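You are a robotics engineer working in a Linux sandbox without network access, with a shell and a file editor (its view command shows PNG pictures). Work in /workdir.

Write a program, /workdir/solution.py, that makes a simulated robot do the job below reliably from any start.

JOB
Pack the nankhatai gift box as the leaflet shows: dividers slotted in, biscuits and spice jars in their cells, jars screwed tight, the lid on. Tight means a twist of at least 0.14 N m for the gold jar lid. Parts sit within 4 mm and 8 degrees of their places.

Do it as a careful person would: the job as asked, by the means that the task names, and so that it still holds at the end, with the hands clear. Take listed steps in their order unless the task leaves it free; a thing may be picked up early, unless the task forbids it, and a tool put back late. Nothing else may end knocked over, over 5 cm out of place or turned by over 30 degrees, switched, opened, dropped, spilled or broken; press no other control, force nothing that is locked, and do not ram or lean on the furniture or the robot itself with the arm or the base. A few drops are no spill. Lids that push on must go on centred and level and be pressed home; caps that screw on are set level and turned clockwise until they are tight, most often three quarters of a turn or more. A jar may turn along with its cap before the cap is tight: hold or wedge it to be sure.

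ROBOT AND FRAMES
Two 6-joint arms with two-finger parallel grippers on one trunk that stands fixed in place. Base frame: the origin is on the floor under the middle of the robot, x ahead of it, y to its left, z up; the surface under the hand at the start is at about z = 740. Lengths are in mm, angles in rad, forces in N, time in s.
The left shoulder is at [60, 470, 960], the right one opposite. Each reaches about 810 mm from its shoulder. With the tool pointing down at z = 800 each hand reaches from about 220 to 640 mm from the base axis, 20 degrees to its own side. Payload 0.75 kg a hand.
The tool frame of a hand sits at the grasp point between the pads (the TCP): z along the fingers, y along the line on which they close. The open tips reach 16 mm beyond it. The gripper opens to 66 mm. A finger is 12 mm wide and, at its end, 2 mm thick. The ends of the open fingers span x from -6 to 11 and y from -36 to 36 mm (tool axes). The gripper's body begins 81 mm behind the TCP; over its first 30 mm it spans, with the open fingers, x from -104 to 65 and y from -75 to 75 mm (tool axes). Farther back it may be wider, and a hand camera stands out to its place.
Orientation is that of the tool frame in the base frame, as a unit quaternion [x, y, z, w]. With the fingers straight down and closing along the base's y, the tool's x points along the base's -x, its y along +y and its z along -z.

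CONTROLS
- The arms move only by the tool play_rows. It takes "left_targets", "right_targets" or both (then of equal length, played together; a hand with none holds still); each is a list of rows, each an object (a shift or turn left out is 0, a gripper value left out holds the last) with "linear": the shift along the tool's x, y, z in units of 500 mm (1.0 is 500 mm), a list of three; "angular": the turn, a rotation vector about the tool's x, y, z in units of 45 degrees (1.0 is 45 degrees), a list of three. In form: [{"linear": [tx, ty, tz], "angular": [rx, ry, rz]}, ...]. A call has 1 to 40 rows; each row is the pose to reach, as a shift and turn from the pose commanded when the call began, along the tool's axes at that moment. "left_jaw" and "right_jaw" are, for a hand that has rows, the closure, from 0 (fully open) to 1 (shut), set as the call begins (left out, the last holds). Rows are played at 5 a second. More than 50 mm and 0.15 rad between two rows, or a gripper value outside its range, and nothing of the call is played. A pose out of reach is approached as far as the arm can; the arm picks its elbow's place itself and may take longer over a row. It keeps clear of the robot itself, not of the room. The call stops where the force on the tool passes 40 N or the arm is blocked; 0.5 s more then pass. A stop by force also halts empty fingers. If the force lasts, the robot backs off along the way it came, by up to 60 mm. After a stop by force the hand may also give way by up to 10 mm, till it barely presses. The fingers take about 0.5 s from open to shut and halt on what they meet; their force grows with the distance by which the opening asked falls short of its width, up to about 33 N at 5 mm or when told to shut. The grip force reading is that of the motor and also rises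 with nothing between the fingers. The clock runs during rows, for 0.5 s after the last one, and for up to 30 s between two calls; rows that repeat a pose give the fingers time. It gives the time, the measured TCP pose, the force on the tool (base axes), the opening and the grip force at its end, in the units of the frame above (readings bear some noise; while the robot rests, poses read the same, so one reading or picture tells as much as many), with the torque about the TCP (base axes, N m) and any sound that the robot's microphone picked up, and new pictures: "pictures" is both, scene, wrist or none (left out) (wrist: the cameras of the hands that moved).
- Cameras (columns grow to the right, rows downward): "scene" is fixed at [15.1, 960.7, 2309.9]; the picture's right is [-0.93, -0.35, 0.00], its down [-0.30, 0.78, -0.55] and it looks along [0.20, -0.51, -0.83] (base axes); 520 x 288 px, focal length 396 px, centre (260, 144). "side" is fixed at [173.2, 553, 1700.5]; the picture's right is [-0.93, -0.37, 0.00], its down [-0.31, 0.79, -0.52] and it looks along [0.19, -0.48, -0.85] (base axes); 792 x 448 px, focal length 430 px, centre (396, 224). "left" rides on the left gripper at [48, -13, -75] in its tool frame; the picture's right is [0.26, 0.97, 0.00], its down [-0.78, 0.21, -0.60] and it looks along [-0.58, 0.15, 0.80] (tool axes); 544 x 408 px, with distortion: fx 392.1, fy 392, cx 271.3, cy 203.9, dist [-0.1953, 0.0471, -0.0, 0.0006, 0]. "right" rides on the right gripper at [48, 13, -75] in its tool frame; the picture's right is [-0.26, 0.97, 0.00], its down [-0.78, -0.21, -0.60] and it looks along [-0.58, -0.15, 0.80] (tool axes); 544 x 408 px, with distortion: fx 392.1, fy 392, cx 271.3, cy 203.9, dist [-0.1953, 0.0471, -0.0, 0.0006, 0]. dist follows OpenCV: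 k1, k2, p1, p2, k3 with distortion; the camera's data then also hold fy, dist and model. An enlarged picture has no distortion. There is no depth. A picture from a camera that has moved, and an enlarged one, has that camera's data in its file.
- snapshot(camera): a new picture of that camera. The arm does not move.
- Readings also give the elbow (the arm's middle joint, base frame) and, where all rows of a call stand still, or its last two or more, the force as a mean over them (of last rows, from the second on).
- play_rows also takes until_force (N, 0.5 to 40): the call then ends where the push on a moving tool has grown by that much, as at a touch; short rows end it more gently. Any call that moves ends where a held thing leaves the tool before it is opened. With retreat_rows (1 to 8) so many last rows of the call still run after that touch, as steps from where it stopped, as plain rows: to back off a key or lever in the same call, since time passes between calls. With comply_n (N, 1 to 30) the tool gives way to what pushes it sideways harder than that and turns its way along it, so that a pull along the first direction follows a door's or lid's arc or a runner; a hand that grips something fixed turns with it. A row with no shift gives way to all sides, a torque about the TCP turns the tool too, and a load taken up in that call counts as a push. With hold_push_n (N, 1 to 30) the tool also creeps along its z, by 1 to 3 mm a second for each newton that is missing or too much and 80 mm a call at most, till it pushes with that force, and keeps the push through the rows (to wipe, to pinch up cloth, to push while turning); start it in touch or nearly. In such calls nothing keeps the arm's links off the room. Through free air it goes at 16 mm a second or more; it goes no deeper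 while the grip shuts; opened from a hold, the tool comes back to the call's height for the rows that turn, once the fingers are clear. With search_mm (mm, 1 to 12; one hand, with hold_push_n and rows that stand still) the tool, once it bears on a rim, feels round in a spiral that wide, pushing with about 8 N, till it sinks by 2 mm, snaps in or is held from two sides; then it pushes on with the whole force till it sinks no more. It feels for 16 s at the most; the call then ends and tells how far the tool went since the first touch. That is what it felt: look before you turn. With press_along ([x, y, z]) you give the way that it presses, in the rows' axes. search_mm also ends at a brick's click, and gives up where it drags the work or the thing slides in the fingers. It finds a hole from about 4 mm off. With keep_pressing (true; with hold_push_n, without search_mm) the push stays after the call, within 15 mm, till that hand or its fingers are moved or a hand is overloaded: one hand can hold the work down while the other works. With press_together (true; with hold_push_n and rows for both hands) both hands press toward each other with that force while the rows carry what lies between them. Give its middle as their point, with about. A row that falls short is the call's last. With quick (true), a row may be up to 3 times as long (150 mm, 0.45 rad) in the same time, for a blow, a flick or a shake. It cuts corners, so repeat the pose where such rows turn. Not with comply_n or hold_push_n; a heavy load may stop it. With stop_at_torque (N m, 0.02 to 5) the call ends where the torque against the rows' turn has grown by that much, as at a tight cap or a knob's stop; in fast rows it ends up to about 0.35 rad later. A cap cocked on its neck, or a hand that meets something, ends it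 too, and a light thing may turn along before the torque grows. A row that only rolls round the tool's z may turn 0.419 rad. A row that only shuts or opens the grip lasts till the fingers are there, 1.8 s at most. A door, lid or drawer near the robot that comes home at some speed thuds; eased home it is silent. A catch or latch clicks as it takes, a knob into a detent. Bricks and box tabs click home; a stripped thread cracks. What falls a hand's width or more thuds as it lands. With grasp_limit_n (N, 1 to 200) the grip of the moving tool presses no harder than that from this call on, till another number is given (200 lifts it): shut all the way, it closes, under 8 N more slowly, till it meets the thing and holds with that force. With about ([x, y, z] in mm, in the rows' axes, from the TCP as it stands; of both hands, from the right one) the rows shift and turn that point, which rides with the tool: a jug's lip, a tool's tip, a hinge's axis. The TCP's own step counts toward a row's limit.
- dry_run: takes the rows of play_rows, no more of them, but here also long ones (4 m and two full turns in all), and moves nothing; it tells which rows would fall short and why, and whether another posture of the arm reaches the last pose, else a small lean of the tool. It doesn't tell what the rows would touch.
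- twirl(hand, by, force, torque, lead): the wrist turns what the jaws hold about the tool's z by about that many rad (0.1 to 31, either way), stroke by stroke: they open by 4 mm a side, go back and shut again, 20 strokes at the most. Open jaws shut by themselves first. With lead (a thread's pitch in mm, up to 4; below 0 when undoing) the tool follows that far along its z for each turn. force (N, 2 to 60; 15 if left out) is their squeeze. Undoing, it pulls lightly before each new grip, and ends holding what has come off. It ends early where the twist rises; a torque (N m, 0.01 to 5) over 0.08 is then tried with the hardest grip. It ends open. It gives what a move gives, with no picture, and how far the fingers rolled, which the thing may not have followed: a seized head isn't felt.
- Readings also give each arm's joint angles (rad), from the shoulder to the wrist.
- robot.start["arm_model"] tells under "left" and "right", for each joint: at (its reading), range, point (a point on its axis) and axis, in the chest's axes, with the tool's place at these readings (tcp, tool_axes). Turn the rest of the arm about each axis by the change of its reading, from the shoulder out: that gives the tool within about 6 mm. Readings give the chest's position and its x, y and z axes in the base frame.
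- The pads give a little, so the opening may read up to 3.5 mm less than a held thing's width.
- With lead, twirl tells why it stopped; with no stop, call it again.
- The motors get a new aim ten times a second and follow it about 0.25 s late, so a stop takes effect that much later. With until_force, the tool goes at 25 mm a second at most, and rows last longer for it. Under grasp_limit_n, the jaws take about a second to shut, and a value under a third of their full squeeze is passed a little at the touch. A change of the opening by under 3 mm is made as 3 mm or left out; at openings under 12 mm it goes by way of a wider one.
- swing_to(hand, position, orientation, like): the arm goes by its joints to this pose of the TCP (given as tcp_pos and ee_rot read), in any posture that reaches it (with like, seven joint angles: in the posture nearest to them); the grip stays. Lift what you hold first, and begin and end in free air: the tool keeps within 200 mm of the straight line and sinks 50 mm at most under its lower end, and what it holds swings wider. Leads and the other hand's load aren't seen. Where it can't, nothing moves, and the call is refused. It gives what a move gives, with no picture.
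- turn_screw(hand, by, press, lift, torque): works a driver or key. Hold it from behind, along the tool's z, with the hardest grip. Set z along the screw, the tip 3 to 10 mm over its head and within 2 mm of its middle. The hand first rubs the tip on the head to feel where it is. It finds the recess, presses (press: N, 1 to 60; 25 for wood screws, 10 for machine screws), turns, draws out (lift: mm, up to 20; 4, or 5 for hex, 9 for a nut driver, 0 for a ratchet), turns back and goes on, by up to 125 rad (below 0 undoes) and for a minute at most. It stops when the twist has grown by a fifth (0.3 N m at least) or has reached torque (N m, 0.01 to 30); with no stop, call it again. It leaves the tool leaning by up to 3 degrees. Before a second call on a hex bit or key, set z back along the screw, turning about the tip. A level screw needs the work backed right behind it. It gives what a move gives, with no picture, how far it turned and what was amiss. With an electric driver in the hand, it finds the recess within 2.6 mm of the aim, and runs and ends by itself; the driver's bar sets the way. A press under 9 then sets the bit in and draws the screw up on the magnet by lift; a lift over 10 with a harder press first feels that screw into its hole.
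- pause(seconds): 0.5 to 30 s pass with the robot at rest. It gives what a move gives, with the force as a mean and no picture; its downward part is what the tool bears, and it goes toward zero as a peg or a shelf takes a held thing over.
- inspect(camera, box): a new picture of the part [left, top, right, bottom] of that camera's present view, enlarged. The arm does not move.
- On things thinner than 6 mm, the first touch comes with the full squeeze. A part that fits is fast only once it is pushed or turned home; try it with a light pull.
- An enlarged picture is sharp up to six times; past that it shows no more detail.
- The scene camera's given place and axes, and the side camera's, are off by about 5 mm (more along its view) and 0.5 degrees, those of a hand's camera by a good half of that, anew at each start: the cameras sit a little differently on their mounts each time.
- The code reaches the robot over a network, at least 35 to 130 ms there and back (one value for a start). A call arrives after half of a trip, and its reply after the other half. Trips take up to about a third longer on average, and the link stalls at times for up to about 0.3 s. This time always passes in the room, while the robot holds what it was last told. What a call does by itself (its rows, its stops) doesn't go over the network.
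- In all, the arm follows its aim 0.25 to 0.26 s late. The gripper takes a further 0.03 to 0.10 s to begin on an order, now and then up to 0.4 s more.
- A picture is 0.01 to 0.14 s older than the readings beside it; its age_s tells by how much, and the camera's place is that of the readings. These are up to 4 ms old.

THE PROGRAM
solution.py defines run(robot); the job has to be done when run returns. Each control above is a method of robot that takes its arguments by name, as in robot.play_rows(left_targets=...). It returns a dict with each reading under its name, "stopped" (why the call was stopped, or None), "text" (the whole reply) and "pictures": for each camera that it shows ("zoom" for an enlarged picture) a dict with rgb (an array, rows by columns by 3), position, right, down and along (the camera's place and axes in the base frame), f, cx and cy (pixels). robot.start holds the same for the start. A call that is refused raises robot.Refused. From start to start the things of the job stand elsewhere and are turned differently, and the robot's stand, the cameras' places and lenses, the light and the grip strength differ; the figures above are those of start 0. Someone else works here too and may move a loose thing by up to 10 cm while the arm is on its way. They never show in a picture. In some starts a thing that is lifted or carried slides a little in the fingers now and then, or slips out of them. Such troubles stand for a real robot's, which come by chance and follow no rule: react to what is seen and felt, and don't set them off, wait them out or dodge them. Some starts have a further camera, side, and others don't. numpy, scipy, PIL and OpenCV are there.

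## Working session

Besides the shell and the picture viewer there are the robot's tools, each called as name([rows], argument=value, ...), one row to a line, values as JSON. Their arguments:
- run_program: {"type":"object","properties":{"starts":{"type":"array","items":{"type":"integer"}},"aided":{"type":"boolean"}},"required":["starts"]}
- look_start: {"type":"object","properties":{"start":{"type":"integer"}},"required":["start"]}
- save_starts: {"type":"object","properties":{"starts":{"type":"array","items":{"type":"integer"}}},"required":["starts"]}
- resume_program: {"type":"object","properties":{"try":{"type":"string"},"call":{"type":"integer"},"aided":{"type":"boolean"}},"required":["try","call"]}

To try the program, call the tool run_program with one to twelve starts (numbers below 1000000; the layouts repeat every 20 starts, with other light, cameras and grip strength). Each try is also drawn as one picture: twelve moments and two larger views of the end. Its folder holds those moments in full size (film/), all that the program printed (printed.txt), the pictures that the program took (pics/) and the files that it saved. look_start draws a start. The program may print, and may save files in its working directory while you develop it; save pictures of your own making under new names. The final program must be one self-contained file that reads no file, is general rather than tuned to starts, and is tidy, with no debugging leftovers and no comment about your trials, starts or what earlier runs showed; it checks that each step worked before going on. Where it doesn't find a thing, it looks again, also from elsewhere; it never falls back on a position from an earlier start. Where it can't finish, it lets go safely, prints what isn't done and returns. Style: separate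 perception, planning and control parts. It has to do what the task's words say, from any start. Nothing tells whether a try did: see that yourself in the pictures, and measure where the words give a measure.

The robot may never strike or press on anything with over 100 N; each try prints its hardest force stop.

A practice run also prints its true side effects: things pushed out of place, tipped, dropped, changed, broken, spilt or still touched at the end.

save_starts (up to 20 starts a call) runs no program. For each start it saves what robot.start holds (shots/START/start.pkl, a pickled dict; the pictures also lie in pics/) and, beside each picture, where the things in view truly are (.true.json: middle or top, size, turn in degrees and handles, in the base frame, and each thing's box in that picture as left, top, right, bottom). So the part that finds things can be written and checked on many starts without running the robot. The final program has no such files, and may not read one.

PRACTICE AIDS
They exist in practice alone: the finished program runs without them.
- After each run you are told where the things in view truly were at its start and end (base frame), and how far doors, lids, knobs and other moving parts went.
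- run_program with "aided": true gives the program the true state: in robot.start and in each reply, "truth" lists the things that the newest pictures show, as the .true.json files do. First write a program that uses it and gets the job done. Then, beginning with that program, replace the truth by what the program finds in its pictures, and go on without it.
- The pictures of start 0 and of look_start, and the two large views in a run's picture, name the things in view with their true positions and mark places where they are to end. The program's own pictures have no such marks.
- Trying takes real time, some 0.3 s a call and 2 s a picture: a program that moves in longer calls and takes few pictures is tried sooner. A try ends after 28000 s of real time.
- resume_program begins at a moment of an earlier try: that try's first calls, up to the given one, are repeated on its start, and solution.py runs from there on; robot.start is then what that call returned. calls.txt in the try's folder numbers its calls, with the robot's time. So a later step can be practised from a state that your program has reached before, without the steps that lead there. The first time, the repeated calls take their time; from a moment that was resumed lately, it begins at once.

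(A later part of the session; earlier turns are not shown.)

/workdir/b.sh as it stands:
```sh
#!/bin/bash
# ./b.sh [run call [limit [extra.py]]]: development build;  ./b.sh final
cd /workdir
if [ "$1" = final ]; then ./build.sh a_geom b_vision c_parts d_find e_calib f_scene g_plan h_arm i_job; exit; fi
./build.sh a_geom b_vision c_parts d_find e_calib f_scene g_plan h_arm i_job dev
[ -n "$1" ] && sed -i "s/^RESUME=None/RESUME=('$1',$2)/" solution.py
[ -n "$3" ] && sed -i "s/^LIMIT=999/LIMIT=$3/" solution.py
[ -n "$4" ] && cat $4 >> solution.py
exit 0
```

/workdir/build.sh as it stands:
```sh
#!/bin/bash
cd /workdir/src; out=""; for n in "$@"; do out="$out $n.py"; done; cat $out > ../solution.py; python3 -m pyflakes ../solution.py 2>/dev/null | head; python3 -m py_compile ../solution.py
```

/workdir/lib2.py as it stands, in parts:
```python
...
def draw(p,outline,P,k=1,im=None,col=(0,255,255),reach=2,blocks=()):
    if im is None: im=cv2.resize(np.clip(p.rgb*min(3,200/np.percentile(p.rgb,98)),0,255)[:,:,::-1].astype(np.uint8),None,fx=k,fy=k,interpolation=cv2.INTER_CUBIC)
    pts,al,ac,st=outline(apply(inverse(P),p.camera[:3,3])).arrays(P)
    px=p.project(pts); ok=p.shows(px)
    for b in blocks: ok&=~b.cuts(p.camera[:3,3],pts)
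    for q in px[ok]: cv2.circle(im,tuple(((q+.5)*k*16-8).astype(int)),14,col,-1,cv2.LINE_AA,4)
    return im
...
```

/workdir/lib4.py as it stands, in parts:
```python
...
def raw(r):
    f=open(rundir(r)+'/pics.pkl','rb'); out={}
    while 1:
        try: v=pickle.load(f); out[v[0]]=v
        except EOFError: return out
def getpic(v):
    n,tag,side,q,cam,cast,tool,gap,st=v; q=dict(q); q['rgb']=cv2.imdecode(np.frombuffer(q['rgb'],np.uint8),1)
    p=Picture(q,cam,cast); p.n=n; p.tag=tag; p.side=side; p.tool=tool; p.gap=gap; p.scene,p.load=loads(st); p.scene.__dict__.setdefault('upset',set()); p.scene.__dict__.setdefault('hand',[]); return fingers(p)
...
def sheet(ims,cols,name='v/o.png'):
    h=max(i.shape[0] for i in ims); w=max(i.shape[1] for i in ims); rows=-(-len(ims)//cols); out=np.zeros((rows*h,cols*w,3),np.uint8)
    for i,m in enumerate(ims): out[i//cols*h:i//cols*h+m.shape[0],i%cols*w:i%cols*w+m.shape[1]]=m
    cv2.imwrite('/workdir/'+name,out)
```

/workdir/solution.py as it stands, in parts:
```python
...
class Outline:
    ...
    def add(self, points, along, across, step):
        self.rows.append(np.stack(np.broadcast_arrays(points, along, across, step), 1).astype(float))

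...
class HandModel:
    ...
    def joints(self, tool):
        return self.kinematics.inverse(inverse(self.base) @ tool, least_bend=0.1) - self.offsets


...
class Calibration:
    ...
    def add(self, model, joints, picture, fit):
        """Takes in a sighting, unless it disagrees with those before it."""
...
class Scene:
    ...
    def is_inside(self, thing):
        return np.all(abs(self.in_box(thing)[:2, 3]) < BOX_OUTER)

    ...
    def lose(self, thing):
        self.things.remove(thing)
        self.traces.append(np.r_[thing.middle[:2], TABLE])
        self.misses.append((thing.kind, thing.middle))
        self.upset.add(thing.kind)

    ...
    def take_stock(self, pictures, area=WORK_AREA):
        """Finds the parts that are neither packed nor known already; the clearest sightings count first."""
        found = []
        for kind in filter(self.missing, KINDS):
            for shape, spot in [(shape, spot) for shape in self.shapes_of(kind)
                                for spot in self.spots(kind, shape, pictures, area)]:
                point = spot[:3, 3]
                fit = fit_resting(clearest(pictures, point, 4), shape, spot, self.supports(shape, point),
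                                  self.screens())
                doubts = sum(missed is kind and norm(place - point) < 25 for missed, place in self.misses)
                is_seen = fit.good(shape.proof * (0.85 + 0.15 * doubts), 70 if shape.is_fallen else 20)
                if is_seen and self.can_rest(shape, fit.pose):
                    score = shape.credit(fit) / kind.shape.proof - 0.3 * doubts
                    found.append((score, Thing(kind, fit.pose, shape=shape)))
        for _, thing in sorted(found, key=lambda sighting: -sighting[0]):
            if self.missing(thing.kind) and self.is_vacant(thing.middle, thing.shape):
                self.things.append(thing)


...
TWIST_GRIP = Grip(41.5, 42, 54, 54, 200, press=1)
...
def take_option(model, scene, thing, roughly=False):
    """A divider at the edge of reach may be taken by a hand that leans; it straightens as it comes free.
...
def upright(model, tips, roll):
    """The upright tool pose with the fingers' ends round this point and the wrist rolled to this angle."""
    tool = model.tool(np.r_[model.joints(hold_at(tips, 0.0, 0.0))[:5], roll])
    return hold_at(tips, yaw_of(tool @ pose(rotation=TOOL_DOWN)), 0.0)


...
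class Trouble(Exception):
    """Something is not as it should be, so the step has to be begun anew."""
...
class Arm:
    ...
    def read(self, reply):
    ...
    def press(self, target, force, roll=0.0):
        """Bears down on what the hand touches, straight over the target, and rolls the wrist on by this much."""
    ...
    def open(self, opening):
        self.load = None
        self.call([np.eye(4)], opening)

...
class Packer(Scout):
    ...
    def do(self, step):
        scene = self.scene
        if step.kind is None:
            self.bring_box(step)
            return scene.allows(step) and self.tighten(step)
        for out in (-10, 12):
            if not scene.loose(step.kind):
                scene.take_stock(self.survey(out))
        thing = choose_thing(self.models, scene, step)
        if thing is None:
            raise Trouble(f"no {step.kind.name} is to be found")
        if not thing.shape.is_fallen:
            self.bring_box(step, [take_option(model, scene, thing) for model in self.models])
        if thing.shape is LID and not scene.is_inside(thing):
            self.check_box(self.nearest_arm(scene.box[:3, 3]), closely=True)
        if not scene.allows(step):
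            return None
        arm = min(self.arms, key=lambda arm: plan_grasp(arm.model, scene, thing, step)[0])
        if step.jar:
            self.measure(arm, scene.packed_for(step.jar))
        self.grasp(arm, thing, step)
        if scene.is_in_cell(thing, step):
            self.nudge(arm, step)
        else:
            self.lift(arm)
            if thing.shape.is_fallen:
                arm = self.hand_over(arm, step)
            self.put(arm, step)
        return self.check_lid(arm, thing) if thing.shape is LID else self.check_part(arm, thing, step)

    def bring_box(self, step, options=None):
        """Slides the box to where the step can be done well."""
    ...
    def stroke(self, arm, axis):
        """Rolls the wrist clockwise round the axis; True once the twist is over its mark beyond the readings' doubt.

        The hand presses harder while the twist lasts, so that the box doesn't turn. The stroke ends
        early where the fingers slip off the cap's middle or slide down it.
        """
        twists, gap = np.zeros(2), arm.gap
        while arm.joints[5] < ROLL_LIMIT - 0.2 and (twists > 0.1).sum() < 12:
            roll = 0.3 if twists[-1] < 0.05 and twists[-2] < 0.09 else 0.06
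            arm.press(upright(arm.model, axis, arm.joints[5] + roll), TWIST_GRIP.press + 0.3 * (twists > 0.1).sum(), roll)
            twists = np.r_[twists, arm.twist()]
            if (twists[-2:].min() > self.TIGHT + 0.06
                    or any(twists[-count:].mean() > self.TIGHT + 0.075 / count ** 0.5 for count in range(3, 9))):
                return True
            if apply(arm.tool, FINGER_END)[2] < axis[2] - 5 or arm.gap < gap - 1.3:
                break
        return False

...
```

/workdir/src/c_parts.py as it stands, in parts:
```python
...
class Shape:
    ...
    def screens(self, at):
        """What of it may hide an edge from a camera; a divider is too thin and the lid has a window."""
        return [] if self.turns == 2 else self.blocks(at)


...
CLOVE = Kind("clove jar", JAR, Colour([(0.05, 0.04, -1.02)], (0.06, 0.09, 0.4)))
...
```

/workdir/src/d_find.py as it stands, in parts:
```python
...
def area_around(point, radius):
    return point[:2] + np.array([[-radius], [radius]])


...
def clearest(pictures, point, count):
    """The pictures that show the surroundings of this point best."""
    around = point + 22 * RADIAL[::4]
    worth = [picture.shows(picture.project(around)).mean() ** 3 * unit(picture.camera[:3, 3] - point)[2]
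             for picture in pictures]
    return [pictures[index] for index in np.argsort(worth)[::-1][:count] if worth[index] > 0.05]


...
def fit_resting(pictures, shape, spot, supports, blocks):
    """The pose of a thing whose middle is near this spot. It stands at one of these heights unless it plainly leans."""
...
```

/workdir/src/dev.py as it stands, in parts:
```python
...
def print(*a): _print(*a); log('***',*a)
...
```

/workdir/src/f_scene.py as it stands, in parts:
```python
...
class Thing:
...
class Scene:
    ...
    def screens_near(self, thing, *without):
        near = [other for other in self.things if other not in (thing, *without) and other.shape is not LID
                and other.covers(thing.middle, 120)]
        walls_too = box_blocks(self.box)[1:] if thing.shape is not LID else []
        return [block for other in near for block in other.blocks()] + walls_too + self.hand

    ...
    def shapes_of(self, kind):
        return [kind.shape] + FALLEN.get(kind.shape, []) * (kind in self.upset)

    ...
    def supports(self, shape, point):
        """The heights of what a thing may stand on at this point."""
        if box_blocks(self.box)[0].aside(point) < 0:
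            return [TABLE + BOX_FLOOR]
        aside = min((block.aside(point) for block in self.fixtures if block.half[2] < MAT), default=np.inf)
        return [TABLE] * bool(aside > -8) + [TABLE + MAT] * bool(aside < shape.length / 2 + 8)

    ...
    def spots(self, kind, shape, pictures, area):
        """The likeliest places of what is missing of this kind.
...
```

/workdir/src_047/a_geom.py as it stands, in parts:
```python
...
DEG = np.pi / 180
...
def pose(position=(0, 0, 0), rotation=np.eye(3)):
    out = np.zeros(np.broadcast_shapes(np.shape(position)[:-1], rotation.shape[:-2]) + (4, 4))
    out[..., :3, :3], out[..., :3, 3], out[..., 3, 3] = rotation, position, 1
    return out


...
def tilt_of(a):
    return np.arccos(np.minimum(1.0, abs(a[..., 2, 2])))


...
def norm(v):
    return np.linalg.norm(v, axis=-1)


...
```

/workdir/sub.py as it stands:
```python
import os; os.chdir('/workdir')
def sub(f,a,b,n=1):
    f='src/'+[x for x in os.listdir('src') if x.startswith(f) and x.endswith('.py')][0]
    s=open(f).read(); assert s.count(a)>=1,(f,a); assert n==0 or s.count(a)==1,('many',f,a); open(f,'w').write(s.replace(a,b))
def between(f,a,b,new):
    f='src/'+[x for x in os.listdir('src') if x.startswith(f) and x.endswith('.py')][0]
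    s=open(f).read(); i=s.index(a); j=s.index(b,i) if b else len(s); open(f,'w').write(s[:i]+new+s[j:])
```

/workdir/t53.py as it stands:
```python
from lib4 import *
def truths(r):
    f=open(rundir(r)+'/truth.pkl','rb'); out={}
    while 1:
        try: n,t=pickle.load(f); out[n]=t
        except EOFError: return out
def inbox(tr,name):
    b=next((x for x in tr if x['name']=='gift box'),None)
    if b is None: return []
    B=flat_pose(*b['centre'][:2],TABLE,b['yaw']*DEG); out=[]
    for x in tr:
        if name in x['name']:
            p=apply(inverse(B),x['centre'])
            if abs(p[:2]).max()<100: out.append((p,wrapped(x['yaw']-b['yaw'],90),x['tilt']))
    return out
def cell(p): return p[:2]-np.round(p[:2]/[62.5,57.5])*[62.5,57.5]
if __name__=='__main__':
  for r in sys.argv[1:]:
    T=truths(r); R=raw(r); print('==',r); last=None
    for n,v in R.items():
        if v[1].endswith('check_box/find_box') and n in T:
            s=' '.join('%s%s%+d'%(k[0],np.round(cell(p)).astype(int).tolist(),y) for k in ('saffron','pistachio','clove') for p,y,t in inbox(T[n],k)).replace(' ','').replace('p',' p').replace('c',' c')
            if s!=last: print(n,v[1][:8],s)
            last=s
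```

View /workdir/v/o.png

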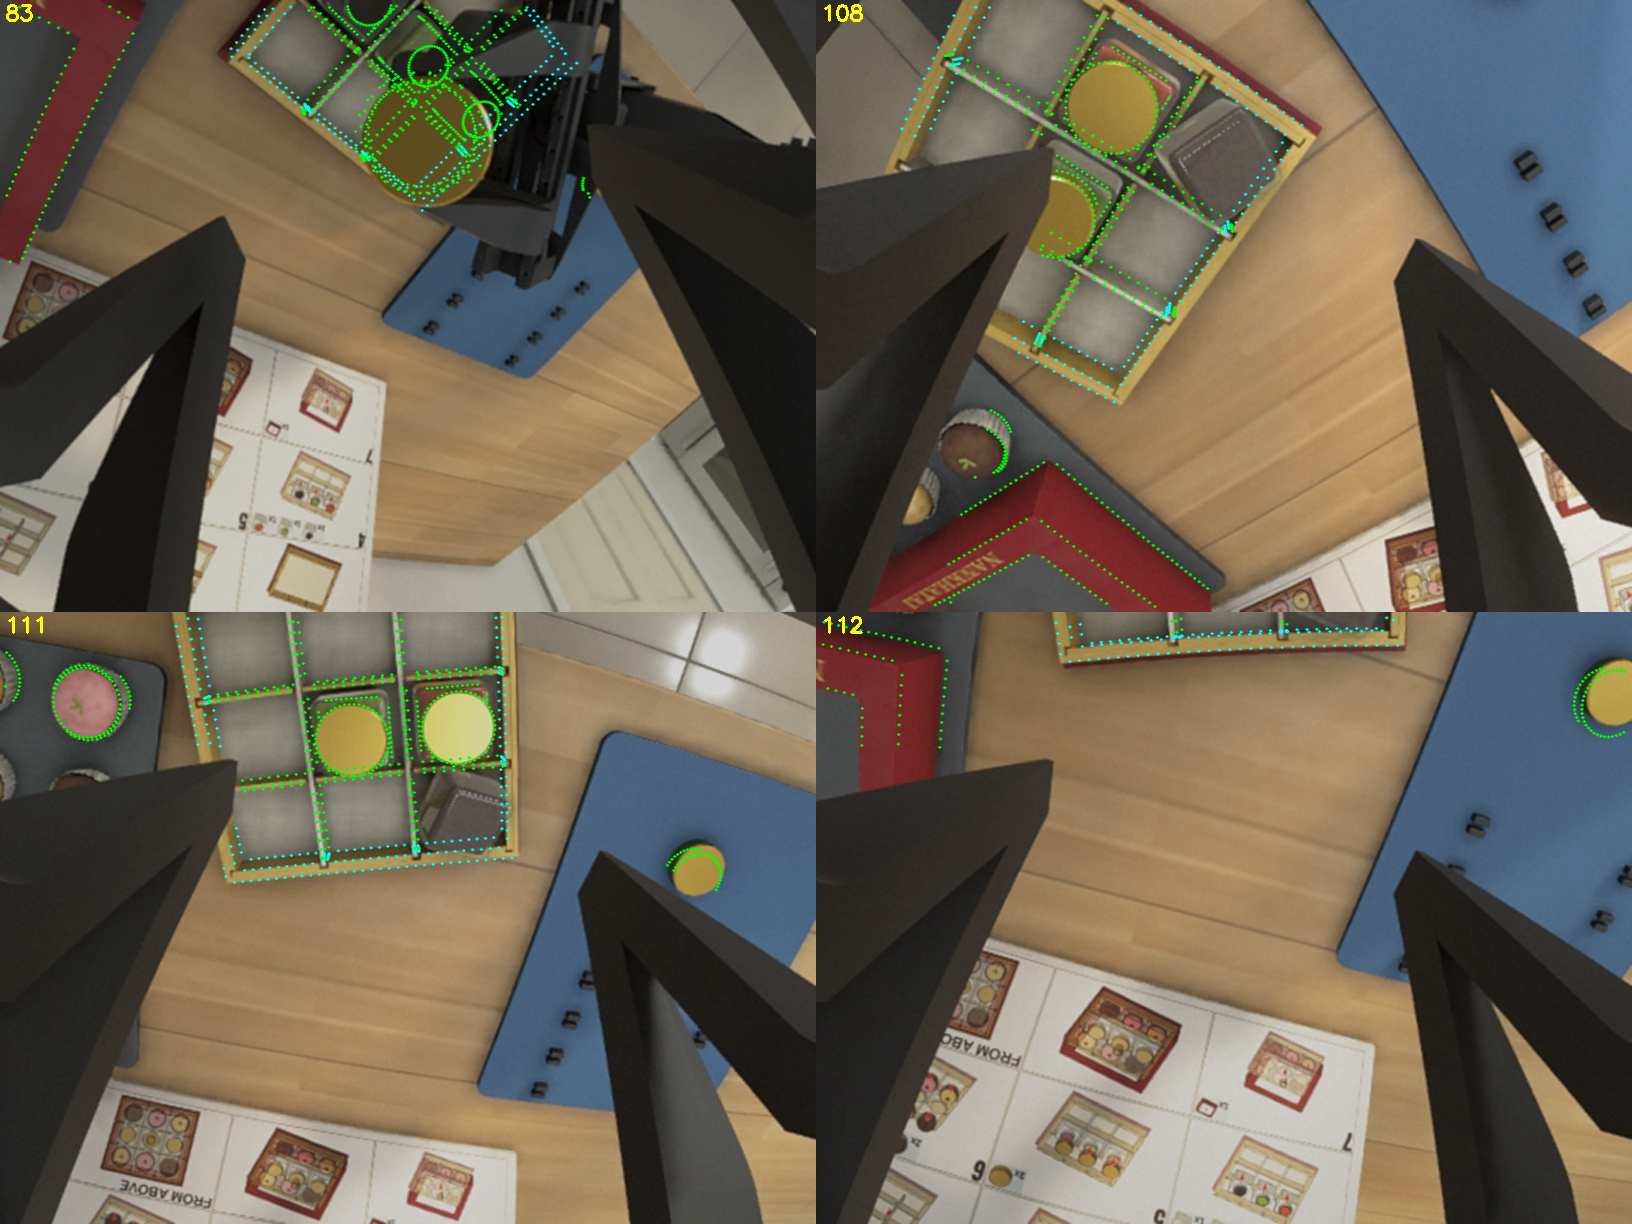

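```bash
cd /workdir; cat > t98.py <<'E'
from t53 import *
np.set_printoptions(precision=1)
R=raw(55); P=[getpic(R[n]) for n in (108,109,110)]; sc=P[0].scene; c=np.array([354,93,772.])
for shape in sc.shapes_of(CLOVE):
    S=list(sc.spots(CLOVE,shape,P,area_around(c,170))); print([s[:3,3] for s in S])
    s=min(S,key=lambda s:norm(s[:3,3]-c))
    for bl in (sc.screens(),sc.screens_near(Thing(CLOVE,s))):
        f=fit_resting(clearest(P,s[:3,3],4),shape,s,sc.supports(shape,s[:3,3]),bl); print('   ',f.matched,f.seen,f.pose[:3,3],tilt_of(f.pose)/DEG)
sheet([draw(p,shape.outline,f.pose,1.5) for p in P],2)
E
python3 t98.py
```

```text
[array([346.,  97., 781.])]
    79 250 [351.1  95.6 748.5] 0.012453408257042624
    79 248 [351.2  95.6 748.4] 0.016093597956144855
[array([348.,  97., 769.])]
    73 188 [343.8 107.5 754.5] 19.07432913861196
    64 151 [335.8  95.4 755.2] 38.90605246655673
[array([348.,  97., 769.])]
    65 159 [357.4 110.1 752.3] 34.585204171705556
    67 126 [339.9  99.  756.7] 13.294324597632997
```

View /workdir/v/o.png

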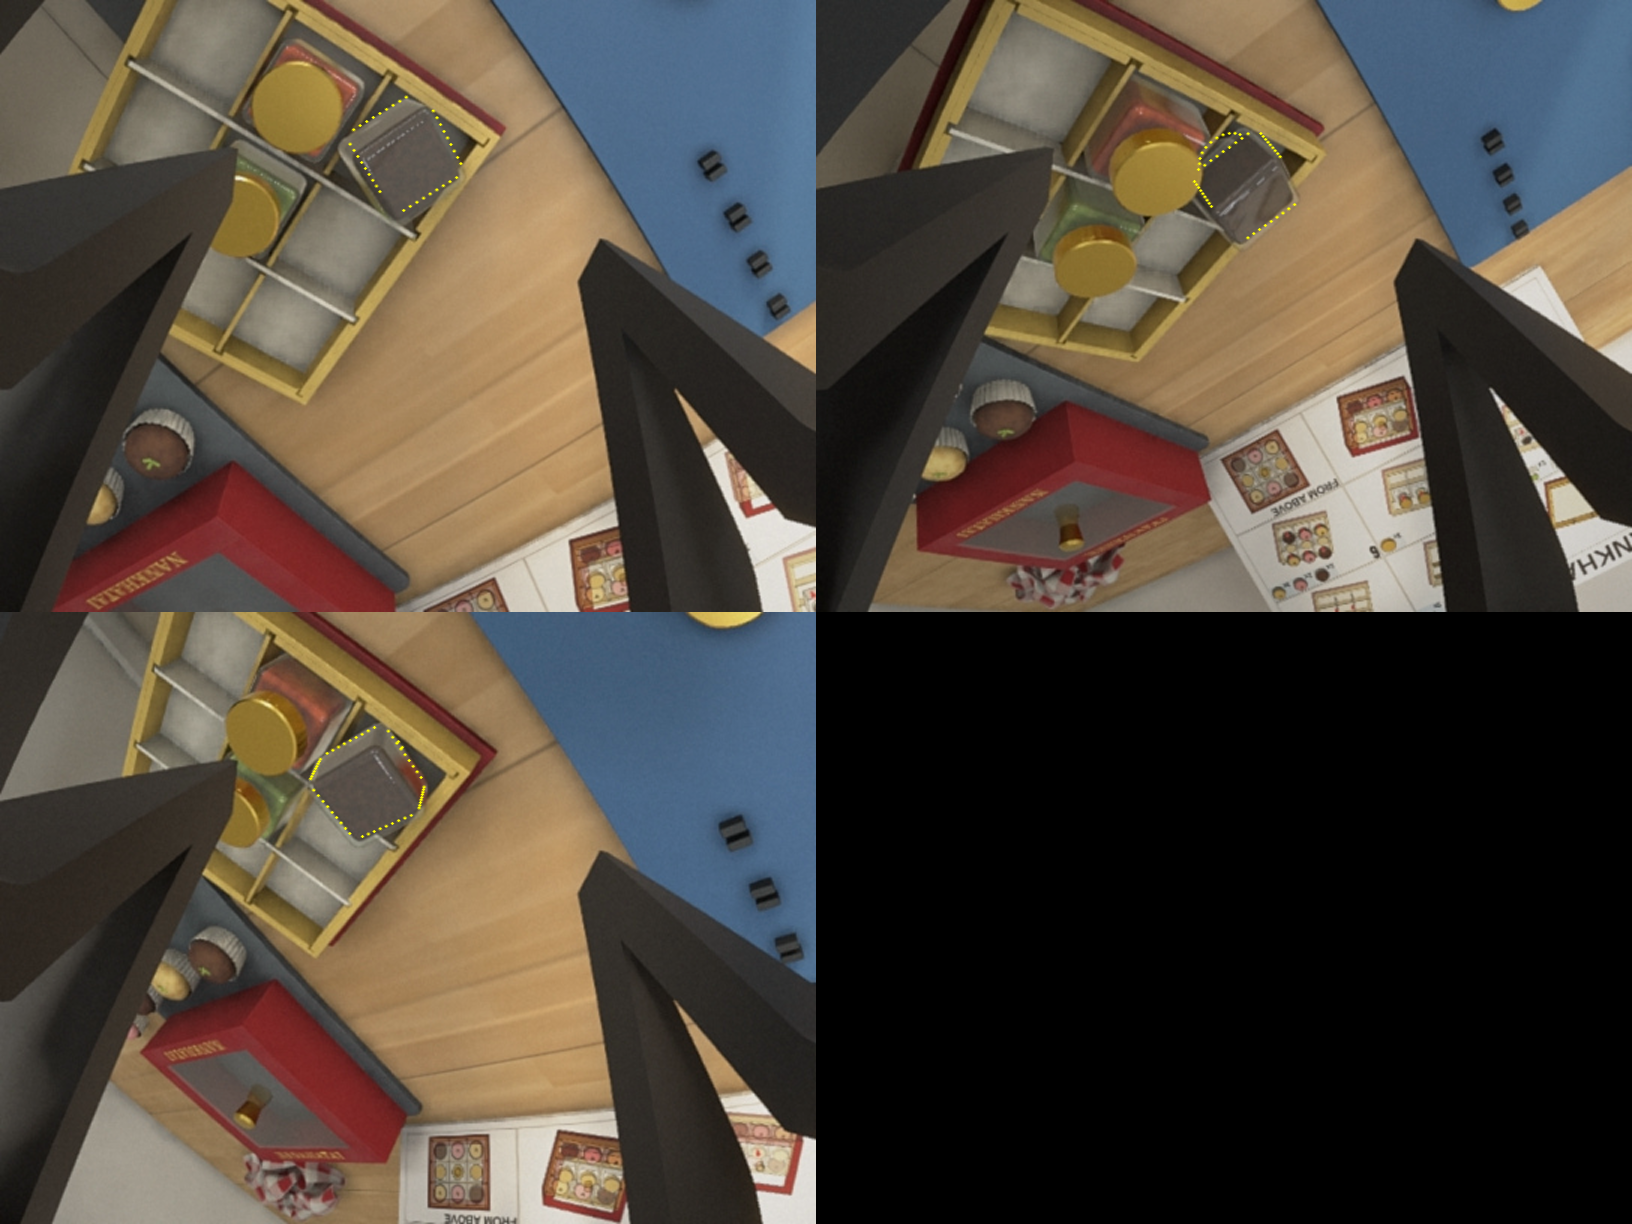

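```bash
cd /workdir; cat > e.py <<'E'
from sub import *
sub('f_','''                fit = fit_resting(clearest(pictures, point, 4), shape, spot, self.supports(shape, point),
                                  self.screens())
''','''                screens = self.screens_near(Thing(kind, spot, shape=shape))
                fit = fit_resting(clearest(pictures, point, 4), shape, spot, self.supports(shape, point), screens)
''')
sub('i_','''        if not thing.shape.is_fallen:
            self.bring_box(step, [take_option(model, scene, thing) for model in self.models])
''','''        options = [take_option(model, scene, thing) for model in self.models]
        if not (scene.is_inside(thing) or any(len(option.costs) for option in options)):
            scene.lose(thing)
            raise Trouble(f"what looks like the {thing.kind.name} is out of reach")
        if not thing.shape.is_fallen:
            self.bring_box(step, options)
''')
sub('i_','''            arm.press(upright(arm.model, axis, arm.joints[5] + roll), TWIST_GRIP.press + 0.3 * (twists > 0.1).sum(), roll)
''','''            force = TWIST_GRIP.press + 0.3 * (twists > 0.1).sum()
            arm.press(upright(arm.model, axis, arm.joints[5] + roll), force, roll)
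''')
E
python3 e.py; awk 'length>120 {print FILENAME": "FNR}' src/[a-i]_*.py; ./b.sh final; python3 -m pyflakes solution.py 2>&1 | head; python3 - <<'E'
import re,ast
s=open('/workdir/solution.py').read(); t=ast.parse(s); names=set()
for n in ast.walk(t):
    if isinstance(n,(ast.FunctionDef,ast.ClassDef)): names.add(n.name)
    if isinstance(n,ast.Name) and isinstance(n.ctx,ast.Store): names.add(n.id)
    if isinstance(n,ast.Attribute) and isinstance(n.ctx,ast.Store): names.add(n.attr)
print([n for n in names if len(re.findall(r'\b'+n+r'\b',s))<2])
E
cp -r src src_055; ./b.sh
```

```text
python3.13: No module named pyflakes
['__post_init__', 'ROLL']
```

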